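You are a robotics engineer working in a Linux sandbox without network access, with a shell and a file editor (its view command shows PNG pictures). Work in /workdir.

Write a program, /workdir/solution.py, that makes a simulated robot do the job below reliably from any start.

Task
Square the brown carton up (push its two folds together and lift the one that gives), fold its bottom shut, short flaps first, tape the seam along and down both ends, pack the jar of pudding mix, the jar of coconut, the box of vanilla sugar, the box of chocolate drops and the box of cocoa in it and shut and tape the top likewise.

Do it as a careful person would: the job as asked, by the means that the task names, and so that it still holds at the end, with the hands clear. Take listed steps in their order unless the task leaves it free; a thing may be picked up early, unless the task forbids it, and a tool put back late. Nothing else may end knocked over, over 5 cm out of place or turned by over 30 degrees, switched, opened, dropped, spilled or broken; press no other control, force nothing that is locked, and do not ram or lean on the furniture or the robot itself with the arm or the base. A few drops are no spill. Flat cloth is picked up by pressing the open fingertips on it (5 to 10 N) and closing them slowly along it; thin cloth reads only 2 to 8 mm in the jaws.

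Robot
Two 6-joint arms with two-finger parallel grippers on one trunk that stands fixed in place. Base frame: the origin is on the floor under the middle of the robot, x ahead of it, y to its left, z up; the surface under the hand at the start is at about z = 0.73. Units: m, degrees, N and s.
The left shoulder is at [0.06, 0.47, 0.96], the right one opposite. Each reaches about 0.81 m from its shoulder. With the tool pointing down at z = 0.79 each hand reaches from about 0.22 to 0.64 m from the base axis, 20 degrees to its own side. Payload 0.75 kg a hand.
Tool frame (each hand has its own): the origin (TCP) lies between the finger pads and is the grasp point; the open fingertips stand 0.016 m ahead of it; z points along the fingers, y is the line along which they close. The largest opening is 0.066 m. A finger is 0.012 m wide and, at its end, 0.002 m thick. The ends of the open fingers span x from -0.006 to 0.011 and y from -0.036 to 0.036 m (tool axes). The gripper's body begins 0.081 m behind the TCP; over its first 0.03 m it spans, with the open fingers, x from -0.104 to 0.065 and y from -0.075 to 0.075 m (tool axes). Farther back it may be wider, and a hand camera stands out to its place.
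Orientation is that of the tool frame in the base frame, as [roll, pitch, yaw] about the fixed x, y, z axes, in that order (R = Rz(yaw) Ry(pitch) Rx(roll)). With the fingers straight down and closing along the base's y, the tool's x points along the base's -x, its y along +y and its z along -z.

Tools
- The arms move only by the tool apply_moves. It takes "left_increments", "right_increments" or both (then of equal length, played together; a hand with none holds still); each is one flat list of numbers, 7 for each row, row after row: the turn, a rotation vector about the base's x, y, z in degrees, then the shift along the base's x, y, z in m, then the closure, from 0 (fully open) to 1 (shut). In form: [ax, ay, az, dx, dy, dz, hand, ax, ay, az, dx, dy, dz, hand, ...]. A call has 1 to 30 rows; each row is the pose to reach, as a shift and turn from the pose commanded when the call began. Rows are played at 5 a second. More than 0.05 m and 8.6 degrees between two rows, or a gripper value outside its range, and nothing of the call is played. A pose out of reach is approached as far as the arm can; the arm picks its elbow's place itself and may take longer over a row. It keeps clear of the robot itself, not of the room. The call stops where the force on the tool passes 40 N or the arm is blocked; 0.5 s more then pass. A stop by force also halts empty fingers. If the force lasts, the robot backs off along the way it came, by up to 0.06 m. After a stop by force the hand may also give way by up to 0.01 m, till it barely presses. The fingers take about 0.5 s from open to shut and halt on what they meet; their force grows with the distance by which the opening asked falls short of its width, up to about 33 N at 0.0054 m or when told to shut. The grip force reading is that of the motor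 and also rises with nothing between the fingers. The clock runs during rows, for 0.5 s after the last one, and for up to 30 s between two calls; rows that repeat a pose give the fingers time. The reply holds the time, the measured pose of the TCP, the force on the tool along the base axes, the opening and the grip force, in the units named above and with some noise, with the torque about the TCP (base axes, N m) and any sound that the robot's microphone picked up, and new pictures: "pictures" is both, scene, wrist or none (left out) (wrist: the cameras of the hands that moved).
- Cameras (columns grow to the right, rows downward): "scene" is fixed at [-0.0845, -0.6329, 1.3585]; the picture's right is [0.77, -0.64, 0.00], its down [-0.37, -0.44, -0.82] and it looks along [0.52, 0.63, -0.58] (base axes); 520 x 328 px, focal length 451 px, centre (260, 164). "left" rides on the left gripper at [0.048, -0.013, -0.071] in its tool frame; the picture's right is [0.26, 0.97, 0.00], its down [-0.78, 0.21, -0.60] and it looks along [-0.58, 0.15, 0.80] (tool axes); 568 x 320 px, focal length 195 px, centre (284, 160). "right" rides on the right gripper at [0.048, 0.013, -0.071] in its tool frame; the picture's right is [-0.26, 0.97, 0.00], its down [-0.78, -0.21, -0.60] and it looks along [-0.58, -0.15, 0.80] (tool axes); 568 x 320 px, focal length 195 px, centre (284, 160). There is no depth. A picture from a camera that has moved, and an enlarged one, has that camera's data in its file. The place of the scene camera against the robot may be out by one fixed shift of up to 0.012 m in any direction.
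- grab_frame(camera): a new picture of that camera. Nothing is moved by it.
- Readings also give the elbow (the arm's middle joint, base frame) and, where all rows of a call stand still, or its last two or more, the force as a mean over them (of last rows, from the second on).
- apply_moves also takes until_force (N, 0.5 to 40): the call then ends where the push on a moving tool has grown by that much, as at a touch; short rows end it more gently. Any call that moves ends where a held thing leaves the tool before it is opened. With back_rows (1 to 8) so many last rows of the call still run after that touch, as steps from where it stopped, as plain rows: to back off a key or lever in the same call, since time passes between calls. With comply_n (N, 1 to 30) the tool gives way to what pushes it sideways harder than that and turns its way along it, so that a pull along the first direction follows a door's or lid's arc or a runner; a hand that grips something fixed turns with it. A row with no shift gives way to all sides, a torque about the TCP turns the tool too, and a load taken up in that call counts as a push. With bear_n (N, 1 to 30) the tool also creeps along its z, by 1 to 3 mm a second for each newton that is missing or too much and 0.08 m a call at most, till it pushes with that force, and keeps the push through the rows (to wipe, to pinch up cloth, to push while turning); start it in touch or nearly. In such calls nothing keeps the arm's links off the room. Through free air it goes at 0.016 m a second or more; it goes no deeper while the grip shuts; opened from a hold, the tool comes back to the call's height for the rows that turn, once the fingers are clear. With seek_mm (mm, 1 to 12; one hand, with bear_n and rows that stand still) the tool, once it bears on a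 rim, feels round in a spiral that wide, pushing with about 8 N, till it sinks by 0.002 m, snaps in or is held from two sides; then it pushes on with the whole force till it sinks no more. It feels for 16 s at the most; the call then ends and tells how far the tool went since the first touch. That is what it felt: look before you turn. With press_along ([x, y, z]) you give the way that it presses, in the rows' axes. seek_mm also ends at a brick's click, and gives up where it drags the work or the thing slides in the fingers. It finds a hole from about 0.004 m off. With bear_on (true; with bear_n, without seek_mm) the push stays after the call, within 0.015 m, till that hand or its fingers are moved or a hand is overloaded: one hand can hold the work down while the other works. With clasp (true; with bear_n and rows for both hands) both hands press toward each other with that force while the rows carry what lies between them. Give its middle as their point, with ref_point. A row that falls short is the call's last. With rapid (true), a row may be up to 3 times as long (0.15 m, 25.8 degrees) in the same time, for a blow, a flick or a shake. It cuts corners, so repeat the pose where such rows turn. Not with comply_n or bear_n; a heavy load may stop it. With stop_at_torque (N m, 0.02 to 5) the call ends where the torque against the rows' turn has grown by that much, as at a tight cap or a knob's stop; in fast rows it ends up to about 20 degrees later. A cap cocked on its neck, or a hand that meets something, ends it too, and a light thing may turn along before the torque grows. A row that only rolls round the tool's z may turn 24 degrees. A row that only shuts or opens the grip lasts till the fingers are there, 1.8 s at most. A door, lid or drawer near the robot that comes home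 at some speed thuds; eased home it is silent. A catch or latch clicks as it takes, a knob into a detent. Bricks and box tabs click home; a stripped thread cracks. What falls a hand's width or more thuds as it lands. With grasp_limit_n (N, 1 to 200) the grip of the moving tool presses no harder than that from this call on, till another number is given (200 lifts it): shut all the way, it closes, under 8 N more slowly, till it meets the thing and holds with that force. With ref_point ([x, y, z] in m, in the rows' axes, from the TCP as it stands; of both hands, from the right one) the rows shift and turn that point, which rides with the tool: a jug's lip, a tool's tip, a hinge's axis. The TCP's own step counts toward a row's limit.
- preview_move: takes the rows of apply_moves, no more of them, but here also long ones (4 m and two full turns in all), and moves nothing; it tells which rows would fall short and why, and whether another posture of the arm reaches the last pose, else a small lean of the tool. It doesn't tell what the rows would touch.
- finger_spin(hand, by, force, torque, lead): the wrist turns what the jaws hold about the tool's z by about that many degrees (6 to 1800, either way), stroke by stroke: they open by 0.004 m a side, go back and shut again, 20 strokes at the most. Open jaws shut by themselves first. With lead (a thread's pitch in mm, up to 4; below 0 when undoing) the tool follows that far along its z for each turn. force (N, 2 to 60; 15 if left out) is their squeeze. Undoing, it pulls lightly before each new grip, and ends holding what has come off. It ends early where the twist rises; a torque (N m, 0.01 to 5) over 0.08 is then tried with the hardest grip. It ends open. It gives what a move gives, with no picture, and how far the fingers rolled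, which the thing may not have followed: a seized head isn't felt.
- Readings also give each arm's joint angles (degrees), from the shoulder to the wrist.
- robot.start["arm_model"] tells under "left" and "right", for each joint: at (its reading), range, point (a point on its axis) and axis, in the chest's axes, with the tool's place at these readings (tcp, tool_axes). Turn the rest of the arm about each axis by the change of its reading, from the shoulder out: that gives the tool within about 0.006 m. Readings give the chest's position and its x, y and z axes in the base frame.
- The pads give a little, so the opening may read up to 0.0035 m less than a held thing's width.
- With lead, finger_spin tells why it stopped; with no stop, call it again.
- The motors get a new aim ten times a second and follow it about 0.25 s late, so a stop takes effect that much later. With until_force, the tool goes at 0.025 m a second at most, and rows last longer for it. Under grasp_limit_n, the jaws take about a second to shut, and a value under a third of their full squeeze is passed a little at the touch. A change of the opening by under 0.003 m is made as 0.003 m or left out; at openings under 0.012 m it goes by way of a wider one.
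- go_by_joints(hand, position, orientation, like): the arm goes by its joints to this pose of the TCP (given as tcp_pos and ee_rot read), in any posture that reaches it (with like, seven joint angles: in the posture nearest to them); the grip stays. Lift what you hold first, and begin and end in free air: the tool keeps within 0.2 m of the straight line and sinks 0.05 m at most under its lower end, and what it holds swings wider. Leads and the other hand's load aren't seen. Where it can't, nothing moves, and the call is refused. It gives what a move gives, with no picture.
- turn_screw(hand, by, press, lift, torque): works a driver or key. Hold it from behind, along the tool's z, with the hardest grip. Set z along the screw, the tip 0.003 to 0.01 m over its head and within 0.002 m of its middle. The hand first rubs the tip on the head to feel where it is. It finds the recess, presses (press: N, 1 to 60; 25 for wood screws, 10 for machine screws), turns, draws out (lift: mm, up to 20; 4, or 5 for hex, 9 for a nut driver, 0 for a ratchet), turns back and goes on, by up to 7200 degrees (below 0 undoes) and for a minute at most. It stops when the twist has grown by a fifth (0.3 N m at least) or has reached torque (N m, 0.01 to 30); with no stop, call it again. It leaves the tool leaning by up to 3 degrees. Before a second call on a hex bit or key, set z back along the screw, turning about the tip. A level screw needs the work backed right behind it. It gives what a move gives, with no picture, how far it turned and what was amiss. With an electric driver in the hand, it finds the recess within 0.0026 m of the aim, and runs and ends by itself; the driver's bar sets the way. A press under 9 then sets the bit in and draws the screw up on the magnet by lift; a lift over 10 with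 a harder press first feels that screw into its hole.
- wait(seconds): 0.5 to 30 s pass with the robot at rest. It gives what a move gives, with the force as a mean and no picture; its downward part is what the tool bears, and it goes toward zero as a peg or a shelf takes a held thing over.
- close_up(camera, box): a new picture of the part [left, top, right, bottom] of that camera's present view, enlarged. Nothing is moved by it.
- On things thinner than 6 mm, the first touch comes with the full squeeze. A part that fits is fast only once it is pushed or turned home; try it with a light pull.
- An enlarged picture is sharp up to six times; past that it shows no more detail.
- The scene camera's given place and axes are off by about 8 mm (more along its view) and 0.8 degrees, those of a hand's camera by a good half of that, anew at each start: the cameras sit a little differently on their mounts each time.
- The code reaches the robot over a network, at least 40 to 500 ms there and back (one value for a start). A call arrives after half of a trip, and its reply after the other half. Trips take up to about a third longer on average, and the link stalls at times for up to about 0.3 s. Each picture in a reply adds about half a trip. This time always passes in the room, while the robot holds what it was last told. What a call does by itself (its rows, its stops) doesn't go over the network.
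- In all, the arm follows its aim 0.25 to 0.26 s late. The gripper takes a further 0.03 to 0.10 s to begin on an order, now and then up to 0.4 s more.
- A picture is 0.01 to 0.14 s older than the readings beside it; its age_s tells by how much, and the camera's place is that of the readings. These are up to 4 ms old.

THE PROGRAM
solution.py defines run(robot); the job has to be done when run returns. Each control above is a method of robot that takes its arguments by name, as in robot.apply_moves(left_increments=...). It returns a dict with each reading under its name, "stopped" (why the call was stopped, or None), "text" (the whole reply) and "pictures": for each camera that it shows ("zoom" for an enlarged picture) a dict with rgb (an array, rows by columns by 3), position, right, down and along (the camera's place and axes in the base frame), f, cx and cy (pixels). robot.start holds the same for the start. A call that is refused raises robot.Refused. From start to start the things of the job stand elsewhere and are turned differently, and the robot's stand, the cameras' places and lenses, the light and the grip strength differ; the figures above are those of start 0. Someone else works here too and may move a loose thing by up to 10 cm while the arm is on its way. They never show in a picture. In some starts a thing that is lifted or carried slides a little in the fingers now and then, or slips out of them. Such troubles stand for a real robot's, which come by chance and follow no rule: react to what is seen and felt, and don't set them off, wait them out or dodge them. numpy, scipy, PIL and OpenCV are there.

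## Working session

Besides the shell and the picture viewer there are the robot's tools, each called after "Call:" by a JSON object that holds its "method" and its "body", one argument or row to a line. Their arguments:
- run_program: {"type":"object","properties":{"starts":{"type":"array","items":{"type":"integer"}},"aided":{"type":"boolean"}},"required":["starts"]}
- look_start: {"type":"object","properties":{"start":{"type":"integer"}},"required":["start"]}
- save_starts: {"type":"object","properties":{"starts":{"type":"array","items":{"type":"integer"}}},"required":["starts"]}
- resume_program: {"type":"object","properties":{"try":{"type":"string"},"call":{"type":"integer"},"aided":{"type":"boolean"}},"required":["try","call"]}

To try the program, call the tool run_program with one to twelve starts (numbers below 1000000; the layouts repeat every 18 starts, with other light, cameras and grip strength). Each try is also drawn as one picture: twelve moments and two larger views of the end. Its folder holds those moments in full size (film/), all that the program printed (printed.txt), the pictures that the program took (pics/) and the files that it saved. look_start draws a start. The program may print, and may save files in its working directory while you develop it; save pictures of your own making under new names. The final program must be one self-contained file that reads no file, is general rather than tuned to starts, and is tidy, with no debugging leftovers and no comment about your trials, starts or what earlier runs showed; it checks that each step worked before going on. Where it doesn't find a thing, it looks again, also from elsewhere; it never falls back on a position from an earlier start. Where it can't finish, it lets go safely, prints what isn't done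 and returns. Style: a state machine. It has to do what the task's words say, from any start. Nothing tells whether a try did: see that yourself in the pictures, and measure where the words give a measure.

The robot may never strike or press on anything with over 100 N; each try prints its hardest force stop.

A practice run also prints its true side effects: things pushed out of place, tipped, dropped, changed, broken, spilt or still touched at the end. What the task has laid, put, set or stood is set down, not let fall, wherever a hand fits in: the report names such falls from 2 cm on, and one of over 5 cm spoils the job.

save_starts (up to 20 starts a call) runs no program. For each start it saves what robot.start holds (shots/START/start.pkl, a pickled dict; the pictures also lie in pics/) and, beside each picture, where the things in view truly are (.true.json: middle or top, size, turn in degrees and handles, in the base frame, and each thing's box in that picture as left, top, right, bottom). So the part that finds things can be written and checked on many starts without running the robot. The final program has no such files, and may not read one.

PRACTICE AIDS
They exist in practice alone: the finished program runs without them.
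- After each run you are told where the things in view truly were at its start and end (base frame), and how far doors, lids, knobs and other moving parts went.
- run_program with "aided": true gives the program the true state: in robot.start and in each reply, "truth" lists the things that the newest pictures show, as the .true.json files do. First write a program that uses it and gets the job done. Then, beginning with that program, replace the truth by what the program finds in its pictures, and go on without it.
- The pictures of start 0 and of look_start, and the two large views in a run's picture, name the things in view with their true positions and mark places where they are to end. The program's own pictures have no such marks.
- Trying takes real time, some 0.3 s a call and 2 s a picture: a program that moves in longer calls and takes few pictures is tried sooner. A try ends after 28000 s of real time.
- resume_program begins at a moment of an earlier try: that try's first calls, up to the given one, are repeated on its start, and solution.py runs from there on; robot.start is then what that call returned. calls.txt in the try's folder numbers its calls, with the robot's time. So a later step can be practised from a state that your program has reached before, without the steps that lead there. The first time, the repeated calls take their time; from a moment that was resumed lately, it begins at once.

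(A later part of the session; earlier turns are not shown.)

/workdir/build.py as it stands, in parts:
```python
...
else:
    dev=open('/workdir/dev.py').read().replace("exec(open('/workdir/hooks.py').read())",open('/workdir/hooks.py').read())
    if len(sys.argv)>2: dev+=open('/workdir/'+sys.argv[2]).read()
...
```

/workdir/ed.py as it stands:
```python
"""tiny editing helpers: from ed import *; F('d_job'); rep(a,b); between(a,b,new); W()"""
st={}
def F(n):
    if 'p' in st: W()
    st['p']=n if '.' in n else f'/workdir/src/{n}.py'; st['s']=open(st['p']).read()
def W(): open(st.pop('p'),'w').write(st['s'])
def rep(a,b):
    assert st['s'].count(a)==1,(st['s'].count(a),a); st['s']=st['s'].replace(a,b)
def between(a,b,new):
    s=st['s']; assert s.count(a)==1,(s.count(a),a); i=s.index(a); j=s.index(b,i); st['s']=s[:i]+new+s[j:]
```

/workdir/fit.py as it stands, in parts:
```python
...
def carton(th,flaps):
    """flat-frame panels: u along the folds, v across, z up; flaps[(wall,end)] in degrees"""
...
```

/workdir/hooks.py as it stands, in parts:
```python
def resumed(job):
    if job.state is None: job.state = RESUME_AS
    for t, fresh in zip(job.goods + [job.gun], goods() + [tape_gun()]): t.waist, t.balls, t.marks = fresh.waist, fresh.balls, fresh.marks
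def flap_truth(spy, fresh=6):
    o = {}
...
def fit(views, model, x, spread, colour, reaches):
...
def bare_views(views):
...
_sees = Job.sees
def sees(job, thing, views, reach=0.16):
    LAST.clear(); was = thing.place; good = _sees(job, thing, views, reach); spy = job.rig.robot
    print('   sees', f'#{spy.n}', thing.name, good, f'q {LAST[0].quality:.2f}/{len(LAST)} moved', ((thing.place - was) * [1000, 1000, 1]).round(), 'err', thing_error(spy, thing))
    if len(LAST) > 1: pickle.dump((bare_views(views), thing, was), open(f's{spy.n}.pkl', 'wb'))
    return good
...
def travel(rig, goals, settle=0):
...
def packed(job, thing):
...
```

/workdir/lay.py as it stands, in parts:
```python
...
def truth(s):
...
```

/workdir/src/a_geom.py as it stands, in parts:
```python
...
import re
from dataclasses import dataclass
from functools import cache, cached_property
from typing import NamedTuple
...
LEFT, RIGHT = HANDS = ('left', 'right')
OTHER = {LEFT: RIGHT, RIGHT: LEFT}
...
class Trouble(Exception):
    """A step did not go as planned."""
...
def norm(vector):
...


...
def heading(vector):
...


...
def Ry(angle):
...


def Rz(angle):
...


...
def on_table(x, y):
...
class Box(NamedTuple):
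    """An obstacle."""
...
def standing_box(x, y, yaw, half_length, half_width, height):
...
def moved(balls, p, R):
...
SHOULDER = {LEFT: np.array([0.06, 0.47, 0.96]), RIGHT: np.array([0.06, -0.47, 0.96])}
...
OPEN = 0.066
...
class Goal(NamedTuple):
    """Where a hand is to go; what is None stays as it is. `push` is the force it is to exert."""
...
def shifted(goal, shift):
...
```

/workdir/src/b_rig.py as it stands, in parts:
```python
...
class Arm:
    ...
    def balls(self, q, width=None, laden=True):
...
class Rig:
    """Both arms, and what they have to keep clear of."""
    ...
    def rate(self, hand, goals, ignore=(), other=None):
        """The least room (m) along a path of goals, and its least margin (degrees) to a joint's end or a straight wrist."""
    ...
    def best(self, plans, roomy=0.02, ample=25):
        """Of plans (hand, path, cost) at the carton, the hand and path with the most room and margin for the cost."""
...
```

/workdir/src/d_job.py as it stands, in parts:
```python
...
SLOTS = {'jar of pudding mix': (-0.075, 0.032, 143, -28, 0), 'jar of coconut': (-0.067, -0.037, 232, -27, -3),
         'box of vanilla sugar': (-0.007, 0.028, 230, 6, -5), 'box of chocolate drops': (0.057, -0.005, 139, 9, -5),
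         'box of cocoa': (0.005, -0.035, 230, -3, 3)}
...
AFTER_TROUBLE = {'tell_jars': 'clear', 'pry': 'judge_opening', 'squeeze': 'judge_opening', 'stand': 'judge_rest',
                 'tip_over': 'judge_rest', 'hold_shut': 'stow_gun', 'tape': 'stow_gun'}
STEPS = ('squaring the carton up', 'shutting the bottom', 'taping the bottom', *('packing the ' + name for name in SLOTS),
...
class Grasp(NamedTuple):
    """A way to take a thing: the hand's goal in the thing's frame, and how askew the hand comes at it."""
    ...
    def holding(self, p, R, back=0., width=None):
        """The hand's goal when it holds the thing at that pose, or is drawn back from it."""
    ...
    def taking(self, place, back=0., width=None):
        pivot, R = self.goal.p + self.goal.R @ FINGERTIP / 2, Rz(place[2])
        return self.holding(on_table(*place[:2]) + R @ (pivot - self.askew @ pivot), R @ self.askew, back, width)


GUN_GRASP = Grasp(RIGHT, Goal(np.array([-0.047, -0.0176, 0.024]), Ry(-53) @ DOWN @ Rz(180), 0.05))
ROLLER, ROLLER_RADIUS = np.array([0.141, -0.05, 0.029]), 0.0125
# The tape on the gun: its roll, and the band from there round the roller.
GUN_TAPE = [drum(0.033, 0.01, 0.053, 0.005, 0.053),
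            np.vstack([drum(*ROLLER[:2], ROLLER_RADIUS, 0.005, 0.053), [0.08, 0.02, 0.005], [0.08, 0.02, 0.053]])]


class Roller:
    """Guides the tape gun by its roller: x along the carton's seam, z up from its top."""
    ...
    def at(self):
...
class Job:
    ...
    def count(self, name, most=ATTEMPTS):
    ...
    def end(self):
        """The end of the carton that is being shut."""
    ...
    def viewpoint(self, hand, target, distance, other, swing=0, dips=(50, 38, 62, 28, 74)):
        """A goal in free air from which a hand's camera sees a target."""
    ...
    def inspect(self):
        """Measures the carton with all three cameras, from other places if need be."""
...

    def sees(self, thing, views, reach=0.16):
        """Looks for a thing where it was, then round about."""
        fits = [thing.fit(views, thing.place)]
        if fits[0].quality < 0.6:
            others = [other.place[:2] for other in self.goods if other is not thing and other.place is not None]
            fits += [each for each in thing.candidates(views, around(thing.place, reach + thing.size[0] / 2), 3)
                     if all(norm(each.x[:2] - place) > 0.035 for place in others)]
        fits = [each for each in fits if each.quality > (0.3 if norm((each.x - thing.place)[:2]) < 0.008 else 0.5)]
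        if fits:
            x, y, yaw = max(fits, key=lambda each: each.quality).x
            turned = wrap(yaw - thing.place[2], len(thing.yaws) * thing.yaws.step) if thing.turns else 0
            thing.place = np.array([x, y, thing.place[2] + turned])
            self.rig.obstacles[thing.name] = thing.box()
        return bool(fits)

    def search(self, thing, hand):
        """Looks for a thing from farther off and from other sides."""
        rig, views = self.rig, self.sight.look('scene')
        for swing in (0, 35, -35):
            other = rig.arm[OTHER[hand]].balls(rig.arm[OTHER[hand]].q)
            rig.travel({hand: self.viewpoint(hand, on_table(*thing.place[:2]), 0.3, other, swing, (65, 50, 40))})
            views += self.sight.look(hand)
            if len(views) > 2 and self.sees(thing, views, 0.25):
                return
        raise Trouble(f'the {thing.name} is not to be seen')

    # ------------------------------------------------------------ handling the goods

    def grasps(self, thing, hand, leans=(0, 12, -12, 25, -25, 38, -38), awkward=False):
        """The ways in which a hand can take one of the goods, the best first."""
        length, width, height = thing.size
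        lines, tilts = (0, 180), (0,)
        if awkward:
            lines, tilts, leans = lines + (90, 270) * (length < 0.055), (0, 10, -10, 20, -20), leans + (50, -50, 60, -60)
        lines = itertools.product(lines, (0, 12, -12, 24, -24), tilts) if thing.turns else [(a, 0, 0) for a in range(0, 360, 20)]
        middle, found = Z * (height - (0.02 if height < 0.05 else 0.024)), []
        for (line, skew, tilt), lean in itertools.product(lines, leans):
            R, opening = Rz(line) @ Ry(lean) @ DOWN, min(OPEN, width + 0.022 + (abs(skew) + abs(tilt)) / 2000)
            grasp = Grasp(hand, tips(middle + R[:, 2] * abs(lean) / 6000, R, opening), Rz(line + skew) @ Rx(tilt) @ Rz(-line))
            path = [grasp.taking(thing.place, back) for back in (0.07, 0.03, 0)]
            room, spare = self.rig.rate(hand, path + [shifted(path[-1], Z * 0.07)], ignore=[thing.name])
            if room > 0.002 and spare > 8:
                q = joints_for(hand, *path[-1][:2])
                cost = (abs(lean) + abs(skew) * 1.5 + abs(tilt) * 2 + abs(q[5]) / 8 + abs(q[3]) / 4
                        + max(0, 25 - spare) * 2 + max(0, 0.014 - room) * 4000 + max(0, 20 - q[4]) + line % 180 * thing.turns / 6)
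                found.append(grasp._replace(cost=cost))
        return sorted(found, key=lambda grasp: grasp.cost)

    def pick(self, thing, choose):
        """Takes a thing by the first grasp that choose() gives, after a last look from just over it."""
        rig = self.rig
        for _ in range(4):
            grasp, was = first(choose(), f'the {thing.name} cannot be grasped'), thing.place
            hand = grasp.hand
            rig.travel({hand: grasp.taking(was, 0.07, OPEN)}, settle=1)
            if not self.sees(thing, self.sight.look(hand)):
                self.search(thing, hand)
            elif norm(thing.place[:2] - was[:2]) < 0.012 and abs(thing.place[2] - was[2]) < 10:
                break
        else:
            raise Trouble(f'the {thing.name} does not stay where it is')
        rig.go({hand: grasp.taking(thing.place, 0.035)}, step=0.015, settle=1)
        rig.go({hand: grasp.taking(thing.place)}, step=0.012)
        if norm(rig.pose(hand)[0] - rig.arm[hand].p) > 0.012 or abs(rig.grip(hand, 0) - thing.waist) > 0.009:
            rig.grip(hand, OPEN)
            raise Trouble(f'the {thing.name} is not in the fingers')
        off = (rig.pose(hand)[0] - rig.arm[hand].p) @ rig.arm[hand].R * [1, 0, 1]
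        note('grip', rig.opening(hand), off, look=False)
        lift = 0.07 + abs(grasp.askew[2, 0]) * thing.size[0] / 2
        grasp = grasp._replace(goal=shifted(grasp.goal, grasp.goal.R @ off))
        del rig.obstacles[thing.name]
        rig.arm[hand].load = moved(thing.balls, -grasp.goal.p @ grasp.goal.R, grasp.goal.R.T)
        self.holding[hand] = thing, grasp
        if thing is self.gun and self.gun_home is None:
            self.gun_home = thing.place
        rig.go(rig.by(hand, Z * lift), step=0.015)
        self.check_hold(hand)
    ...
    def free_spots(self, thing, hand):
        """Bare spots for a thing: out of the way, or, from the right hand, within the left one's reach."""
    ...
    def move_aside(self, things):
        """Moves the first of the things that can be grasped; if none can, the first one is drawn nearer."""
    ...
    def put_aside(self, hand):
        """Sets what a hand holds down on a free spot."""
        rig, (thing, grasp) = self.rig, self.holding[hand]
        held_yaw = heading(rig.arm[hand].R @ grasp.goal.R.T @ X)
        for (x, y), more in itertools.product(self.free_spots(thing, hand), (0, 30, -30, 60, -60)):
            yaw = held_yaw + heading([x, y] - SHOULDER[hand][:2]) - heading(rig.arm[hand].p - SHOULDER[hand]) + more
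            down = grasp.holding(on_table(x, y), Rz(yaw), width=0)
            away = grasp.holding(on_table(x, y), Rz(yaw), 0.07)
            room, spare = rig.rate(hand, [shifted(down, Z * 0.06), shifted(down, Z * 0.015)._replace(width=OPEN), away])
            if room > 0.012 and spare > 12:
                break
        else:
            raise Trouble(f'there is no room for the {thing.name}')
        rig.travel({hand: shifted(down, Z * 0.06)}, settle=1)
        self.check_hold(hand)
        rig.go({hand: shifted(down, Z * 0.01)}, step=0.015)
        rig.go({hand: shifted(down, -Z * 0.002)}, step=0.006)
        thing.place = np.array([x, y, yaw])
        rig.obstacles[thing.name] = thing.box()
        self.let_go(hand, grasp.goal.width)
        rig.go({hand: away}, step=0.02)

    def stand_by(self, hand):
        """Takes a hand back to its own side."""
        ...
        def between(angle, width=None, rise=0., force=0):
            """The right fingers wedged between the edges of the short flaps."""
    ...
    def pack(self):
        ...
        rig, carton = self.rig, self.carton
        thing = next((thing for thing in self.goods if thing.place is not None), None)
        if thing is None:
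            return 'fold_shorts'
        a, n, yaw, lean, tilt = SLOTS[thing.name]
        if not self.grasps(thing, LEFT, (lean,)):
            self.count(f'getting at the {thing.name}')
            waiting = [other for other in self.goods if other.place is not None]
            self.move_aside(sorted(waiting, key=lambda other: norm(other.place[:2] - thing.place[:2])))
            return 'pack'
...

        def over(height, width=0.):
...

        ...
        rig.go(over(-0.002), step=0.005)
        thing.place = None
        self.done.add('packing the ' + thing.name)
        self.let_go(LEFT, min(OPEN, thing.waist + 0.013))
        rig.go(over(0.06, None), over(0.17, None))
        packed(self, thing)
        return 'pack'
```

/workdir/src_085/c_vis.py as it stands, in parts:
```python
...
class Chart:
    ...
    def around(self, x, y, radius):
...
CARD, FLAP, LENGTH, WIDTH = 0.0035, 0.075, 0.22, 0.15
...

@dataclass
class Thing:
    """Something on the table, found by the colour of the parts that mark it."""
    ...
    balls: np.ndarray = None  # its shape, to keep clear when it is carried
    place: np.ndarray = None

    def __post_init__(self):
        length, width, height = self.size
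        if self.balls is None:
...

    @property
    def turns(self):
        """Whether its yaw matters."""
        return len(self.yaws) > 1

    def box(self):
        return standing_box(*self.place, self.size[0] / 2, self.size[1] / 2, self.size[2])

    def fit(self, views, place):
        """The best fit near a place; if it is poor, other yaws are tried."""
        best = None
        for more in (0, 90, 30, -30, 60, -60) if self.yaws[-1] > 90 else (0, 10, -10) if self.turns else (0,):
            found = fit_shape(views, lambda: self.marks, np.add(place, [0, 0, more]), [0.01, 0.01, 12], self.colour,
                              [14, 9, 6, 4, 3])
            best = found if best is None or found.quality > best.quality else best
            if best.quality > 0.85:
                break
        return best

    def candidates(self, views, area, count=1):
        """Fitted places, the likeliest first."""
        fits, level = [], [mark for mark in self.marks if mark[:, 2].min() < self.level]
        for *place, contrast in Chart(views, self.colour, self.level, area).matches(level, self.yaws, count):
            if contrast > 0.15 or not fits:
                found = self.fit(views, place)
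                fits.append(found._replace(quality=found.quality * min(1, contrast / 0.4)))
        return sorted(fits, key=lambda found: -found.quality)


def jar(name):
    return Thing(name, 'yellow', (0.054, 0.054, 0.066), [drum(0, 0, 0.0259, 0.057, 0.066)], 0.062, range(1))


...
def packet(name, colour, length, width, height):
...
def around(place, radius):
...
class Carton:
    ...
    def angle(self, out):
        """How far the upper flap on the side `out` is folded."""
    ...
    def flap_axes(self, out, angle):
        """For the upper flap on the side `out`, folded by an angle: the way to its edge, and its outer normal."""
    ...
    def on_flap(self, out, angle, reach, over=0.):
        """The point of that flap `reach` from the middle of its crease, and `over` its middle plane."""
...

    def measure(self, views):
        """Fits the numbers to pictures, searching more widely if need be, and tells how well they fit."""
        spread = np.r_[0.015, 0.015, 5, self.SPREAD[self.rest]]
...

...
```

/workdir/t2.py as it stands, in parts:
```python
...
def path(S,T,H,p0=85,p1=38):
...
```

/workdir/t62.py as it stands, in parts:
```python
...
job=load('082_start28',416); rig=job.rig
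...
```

```bash
cd /workdir
cat > e1.py <<'E'
from ed import *
F('a_geom')
rep("from dataclasses import dataclass\n","from dataclasses import dataclass, replace\n")
F('c_vis')
rep('''@dataclass
class Thing:''','''class Fall(NamedTuple):
    """How a thing lies after a fall: the turn and shift from how it should stand, and the height of the floor."""
    upright: 'Thing'
    spin: np.ndarray
    shift: np.ndarray
    floor: float


@dataclass
class Thing:''')
rep('''    place: np.ndarray = None

''','''    place: np.ndarray = None
    fall: Fall = None

''')
rep('''    def box(self):
        return standing_box(*self.place, self.size[0] / 2, self.size[1] / 2, self.size[2])
''','''    @property
    def toppled(self):
        return bool(self.fall and self.fall.spin[2, 2] < 0.5)

    @property
    def in_carton(self):
        return bool(self.fall and self.fall.floor)

    def box(self):
        return standing_box(*self.place, self.size[0] / 2, self.size[1] / 2, self.size[2])

    def become(self, other, place=None):
        vars(self).update(vars(other), place=place)

    def landings(self, floor):
        """The ways in which it may lie on a floor of that height, upright first; a long box may stay on its side."""
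        upright = replace(self.fall.upright if self.fall else self)
        (length, width, height), ways = upright.size, [(upright, np.eye(3)), (upright, Ry(90))]
        if upright.turns:
            ways.append((upright, Ry(90) @ Rz(90)) if length < 0.06 else
                        (packet(self.name, self.colour, length, height, width), np.eye(3)))
        return [thing.lying(spin, floor) for thing, spin in ways]

    def lying(self, spin, floor):
        size = np.abs(spin @ self.size)
        shift = Z * (floor + size[2] / 2) - spin[:, 2] * self.size[2] / 2
        way = replace(self, size=size + Z * floor, marks=[mark @ spin.T + shift for mark in self.marks], waist=size[1],
                      level=floor + self.level, balls=moved(self.balls, shift, spin), fall=Fall(self, spin, shift, floor))
        if way.toppled:
            way.level, way.yaws = floor + size[2] * (0.8 if self.turns else 0.5), self.yaws if self.turns else range(0, 360, 10)
        return way if floor or way.toppled else self
''')
rep('''    def measure(self, views):
        """Fits the numbers''','''    def sides(self):
        """The walls and upper flaps of the standing carton, each as an obstacle."""
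        return [Box(self.on_flap(out, angle, half, 0.002), np.column_stack([self.axes @ Rz(90) @ out, *self.flap_axes(out, angle)]),
                    np.array([np.abs(out) @ [WIDTH, LENGTH, 0] / 2, half, 0]))
                for out in (X, -X, Y, -Y) for angle, half in ((self.angle(out), FLAP / 2), (180, self.hinge / 2))]

    def holds(self, place):
        x, y, _ = (on_table(*place[:2]) - self.origin) @ self.axes
        return self.rest == 'upright' and abs(x) < LENGTH / 2 and abs(y) < WIDTH / 2

    def measure(self, views):
        """Fits the numbers''')
F('d_job')
rep('''        return self.holding(on_table(*place[:2]) + R @ (pivot - self.askew @ pivot), R @ self.askew, back, width)
''','''        return self.holding(on_table(*place[:2]) + R @ (pivot - self.askew @ pivot), R @ self.askew, back, width)

    def righted(self, thing):
        """The same hold on a fallen thing, in the frame in which it stands; a box may stand on either end."""
        upright, spin, shift, _ = thing.fall
        middle = shift + spin[:, 2] * upright.size[2] / 2
        if upright.turns and self.goal.R[:, 2] @ spin[:, 2] > 0:
            spin = Rz(180) @ spin
        goal = Goal((self.goal.p - middle) @ spin + Z * upright.size[2] / 2, spin.T @ self.goal.R, self.goal.width)
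        return Grasp(self.hand, goal)
''')
between('''            others = [other.place[:2] for other in self.goods if other is not thing and other.place''','''        fits = [each for each in fits if each.quality''','''            fits += [each for each in thing.candidates(views, around(thing.place, 0.16 + thing.size[0] / 2), 3)
                     if self.may_be(thing, each.x)]
''')
rep("    def sees(self, thing, views, reach=0.16):\n",'''    def may_be(self, thing, place):
        """Whether a thing can be at a place, for all that is known of the others and of the carton."""
        return self.carton.holds(place) == thing.in_carton and all(
            norm(place[:2] - other.place[:2]) > 0.035 for other in self.goods if other.name != thing.name)

    def sees(self, thing, views):
''')
between('''    def search(self, thing, hand):''','''    # ------------------------------------------------------------ handling the goods''','''    def search(self, thing, hand):
        """Looks for a thing from farther off and from other sides, and at last in the open carton."""
        rig = self.rig

        def look(target, swing, dips):
            other = rig.arm[OTHER[hand]].balls(rig.arm[OTHER[hand]].q)
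            rig.travel({hand: self.viewpoint(hand, on_table(*target[:2]), 0.3, other, swing, dips)})
            return self.sight.look(hand)

        views = self.sight.look('scene') + look(thing.place, 0, (65, 50, 40))
        for swing in (35, -35):
            views += look(thing.place, swing, (65, 50, 40))
            if self.finds(thing, views, around(thing.place, 0.25 + thing.size[0] / 2), 0):
                return
        if self.carton.rest == 'upright':
            views = [view for swing in (25, -25) for view in look(self.carton.origin, swing, (82, 74))]
            if self.finds(thing, views, around(self.carton.origin, 0.15), 2 * CARD):
                return
        raise Trouble(f'the {thing.name} is not to be seen')

    def finds(self, thing, views, area, floor):
        """Looks for a thing on a floor of that height, however it may have come to lie."""
        fits = [(found.quality - 0.08 * (rank > 0), way, found.x)
                for rank, way in enumerate([thing] if thing is self.gun else thing.landings(floor))
                for found in way.candidates(views, area, 4) + [way.fit(views, thing.place)] if self.may_be(way, found.x)]
        quality, way, place = max(fits, key=lambda each: each[0], default=(0, None, None))
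        found_note(self, thing, views, fits)
        if quality > 0.45:
            thing.become(way, place)
            self.rig.obstacles[thing.name] = thing.box()
        return quality > 0.45

''')
rep('''        middle, found = Z * (height - (0.02 if height < 0.05 else 0.024)), []
''','''        middle = Z * ((height + thing.fall.floor) / 2 - 0.003 if thing.toppled else height - (0.02 if height < 0.05 else 0.024))
        found, deep = [], 0.11 * thing.in_carton
''')
rep('''            path = [grasp.taking(thing.place, back) for back in (0.07, 0.03, 0)]
            room, spare = self.rig.rate(hand, path + [shifted(path[-1], Z * 0.07)], ignore=[thing.name])
            if room > 0.002 and spare > 8:
''','''            path = [grasp.taking(thing.place, back) for back in (0.07 + deep, 0.03 + deep / 3, 0)]
            room, spare = self.rig.rate(hand, path + [shifted(path[-1], Z * (0.07 + deep))], ignore=[thing.name])
            if room > (-0.003 if deep else 0.002) and spare > 8:
''')
rep('''        rig = self.rig
        for _ in range(4):
            grasp, was''','''        rig, height = self.rig, 0.07 + 0.11 * thing.in_carton
        for _ in range(4):
            grasp, was''')
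rep("rig.travel({hand: grasp.taking(was, 0.07, OPEN)}, settle=1)","rig.travel({hand: grasp.taking(was, height, OPEN)}, settle=1)")
rep("        lift = 0.07 + abs(grasp.askew[2, 0])","        lift = height + abs(grasp.askew[2, 0])")
rep('''        held_yaw = heading(rig.arm[hand].R @ grasp.goal.R.T @ X)
        for (x, y), more in itertools.product(self.free_spots(thing, hand), (0, 30, -30, 60, -60)):
            yaw = held_yaw + heading([x, y] - SHOULDER[hand][:2]) - heading(rig.arm[hand].p - SHOULDER[hand]) + more
''','''        if thing.fall:
            if grasp.righted(thing).goal.R[2, 2] < -0.45:
                grasp = grasp.righted(thing)
                thing.become(thing.fall.upright, thing.place)
            else:
                grasp = grasp._replace(goal=shifted(grasp.goal, -Z * thing.fall.floor))
                thing.become(thing.fall.upright.lying(thing.fall.spin, 0), thing.place)
            self.holding[hand] = thing, grasp
        held = heading(rig.arm[hand].R @ grasp.goal.R.T @ Y) - 90 - heading(rig.arm[hand].p - SHOULDER[hand])
        for (x, y), more in itertools.product(self.free_spots(thing, hand), sorted(range(-150, 181, 30), key=abs)):
            yaw = heading([x, y] - SHOULDER[hand][:2]) + (180 if thing.toppled else held) + more
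''')
rep('''        thing = next((thing for thing in self.goods if thing.place is not None), None)
        if thing is None:
            return 'fold_shorts'
        a, n''','''        waiting = self.unpacked()
        if not waiting:
            return 'fold_shorts'
        thing = waiting[0]
        if thing.fall:
            return 'retrieve'
        a, n''')
rep('''            waiting = [other for other in self.goods if other.place is not None]
''','')
rep('''        thing.place = None
        self.done.add''','''        thing.place = np.r_[carton.at(a, n, 0)[:2], heading(rig.arm[LEFT].R @ grasp.goal.R.T @ X)]
        self.done.add''')
rep('''        packed(self, thing)
        return 'pack'
''','''        packed(self, thing)
        return 'pack'

    def unpacked(self):
        return [thing for thing in self.goods if 'packing the ' + thing.name not in self.done]

    def retrieve(self):
        """Stands a fallen thing on the table again; one that cannot be got out of the carton stays in it."""
        rig, waiting = self.rig, self.unpacked()
        thing = waiting[0]
        self.count(f'retrieving the {thing.name}')

        def grasps(hand):
            every = self.grasps(thing, hand, (0, 12, -12, 25, -25, 32, -32, 40, -40), awkward=True)
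            return sorted(every, key=lambda grasp: grasp.righted(thing).goal.R[2, 2] > -0.45)

        inside = {}
        if thing.in_carton:
            inside = {**dict(enumerate(self.inspect().sides())),
                      **{other.name: other.box() for other in self.goods if other not in waiting}}
            del rig.obstacles['carton']
        rig.obstacles.update(inside)
        try:
            hand = next((hand for hand in HANDS if grasps(hand)), None)
            if hand:
                self.stand_by(OTHER[hand])
                self.pick(thing, lambda: grasps(hand))
        finally:
            rig.obstacles = {name: box for name, box in rig.obstacles.items() if name not in inside}
            rig.obstacles['carton'] = self.carton.box()
        if hand:
            self.put_aside(hand)
        elif thing.in_carton:
            del rig.obstacles[thing.name]
            self.done.add('packing the ' + thing.name)
        else:
            self.move_aside(sorted(waiting, key=lambda other: norm(other.place[:2] - thing.place[:2])))
        return 'pack'
''')
rep("'tip_over': 'judge_rest', 'hold_shut': 'stow_gun', 'tape': 'stow_gun'}","'tip_over': 'judge_rest', 'hold_shut': 'stow_gun', 'tape': 'stow_gun', 'retrieve': 'pack'}")
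F('c_vis')
rep("@dataclass\nclass Thing:","@dataclass(eq=False)\nclass Thing:")
F('hooks.py')
rep("def sees(job, thing, views, reach=0.16):","def sees(job, thing, views):")
rep("_sees(job, thing, views, reach)","_sees(job, thing, views)")
rep("t.waist, t.balls, t.marks = fresh.waist, fresh.balls, fresh.marks\n","""
        vars(t).setdefault('fall', None)
        if t.place is None and job.carton: a, n, yaw = SLOTS[t.name][:3]; t.place = np.r_[job.carton.at(a, n, 0)[:2], job.carton.yaw + yaw]
def found_note(job, thing, views, fits):
    spy = job.rig.robot; best = {}
    for q, way, x in fits:
        k = tuple(np.round(np.array(way.size) * 1000).astype(int).tolist())
        if q > best.get(k, (-1,))[0]: best[k] = q, x
    t = spy.truth.get(thing.name) or {}
    print('   finds', f'#{spy.n}', thing.name, '; '.join(f'{k} {q:.2f} {x[:2]} {x[2]:.0f}' for k, (q, x) in best.items()), '| true', t.get('centre'), t.get('yaw'), t.get('tilt'))
    pickle.dump((bare_views(views), thing, dict(t), job.carton, job.goods), open(f'f{spy.n}.pkl', 'wb'))
""")
W()
E
python e1.py && python build.py None && python -c "import solution" && grep -n "toppled\|\.fall" src/d_job.py | wc -l
```

```text
8
```

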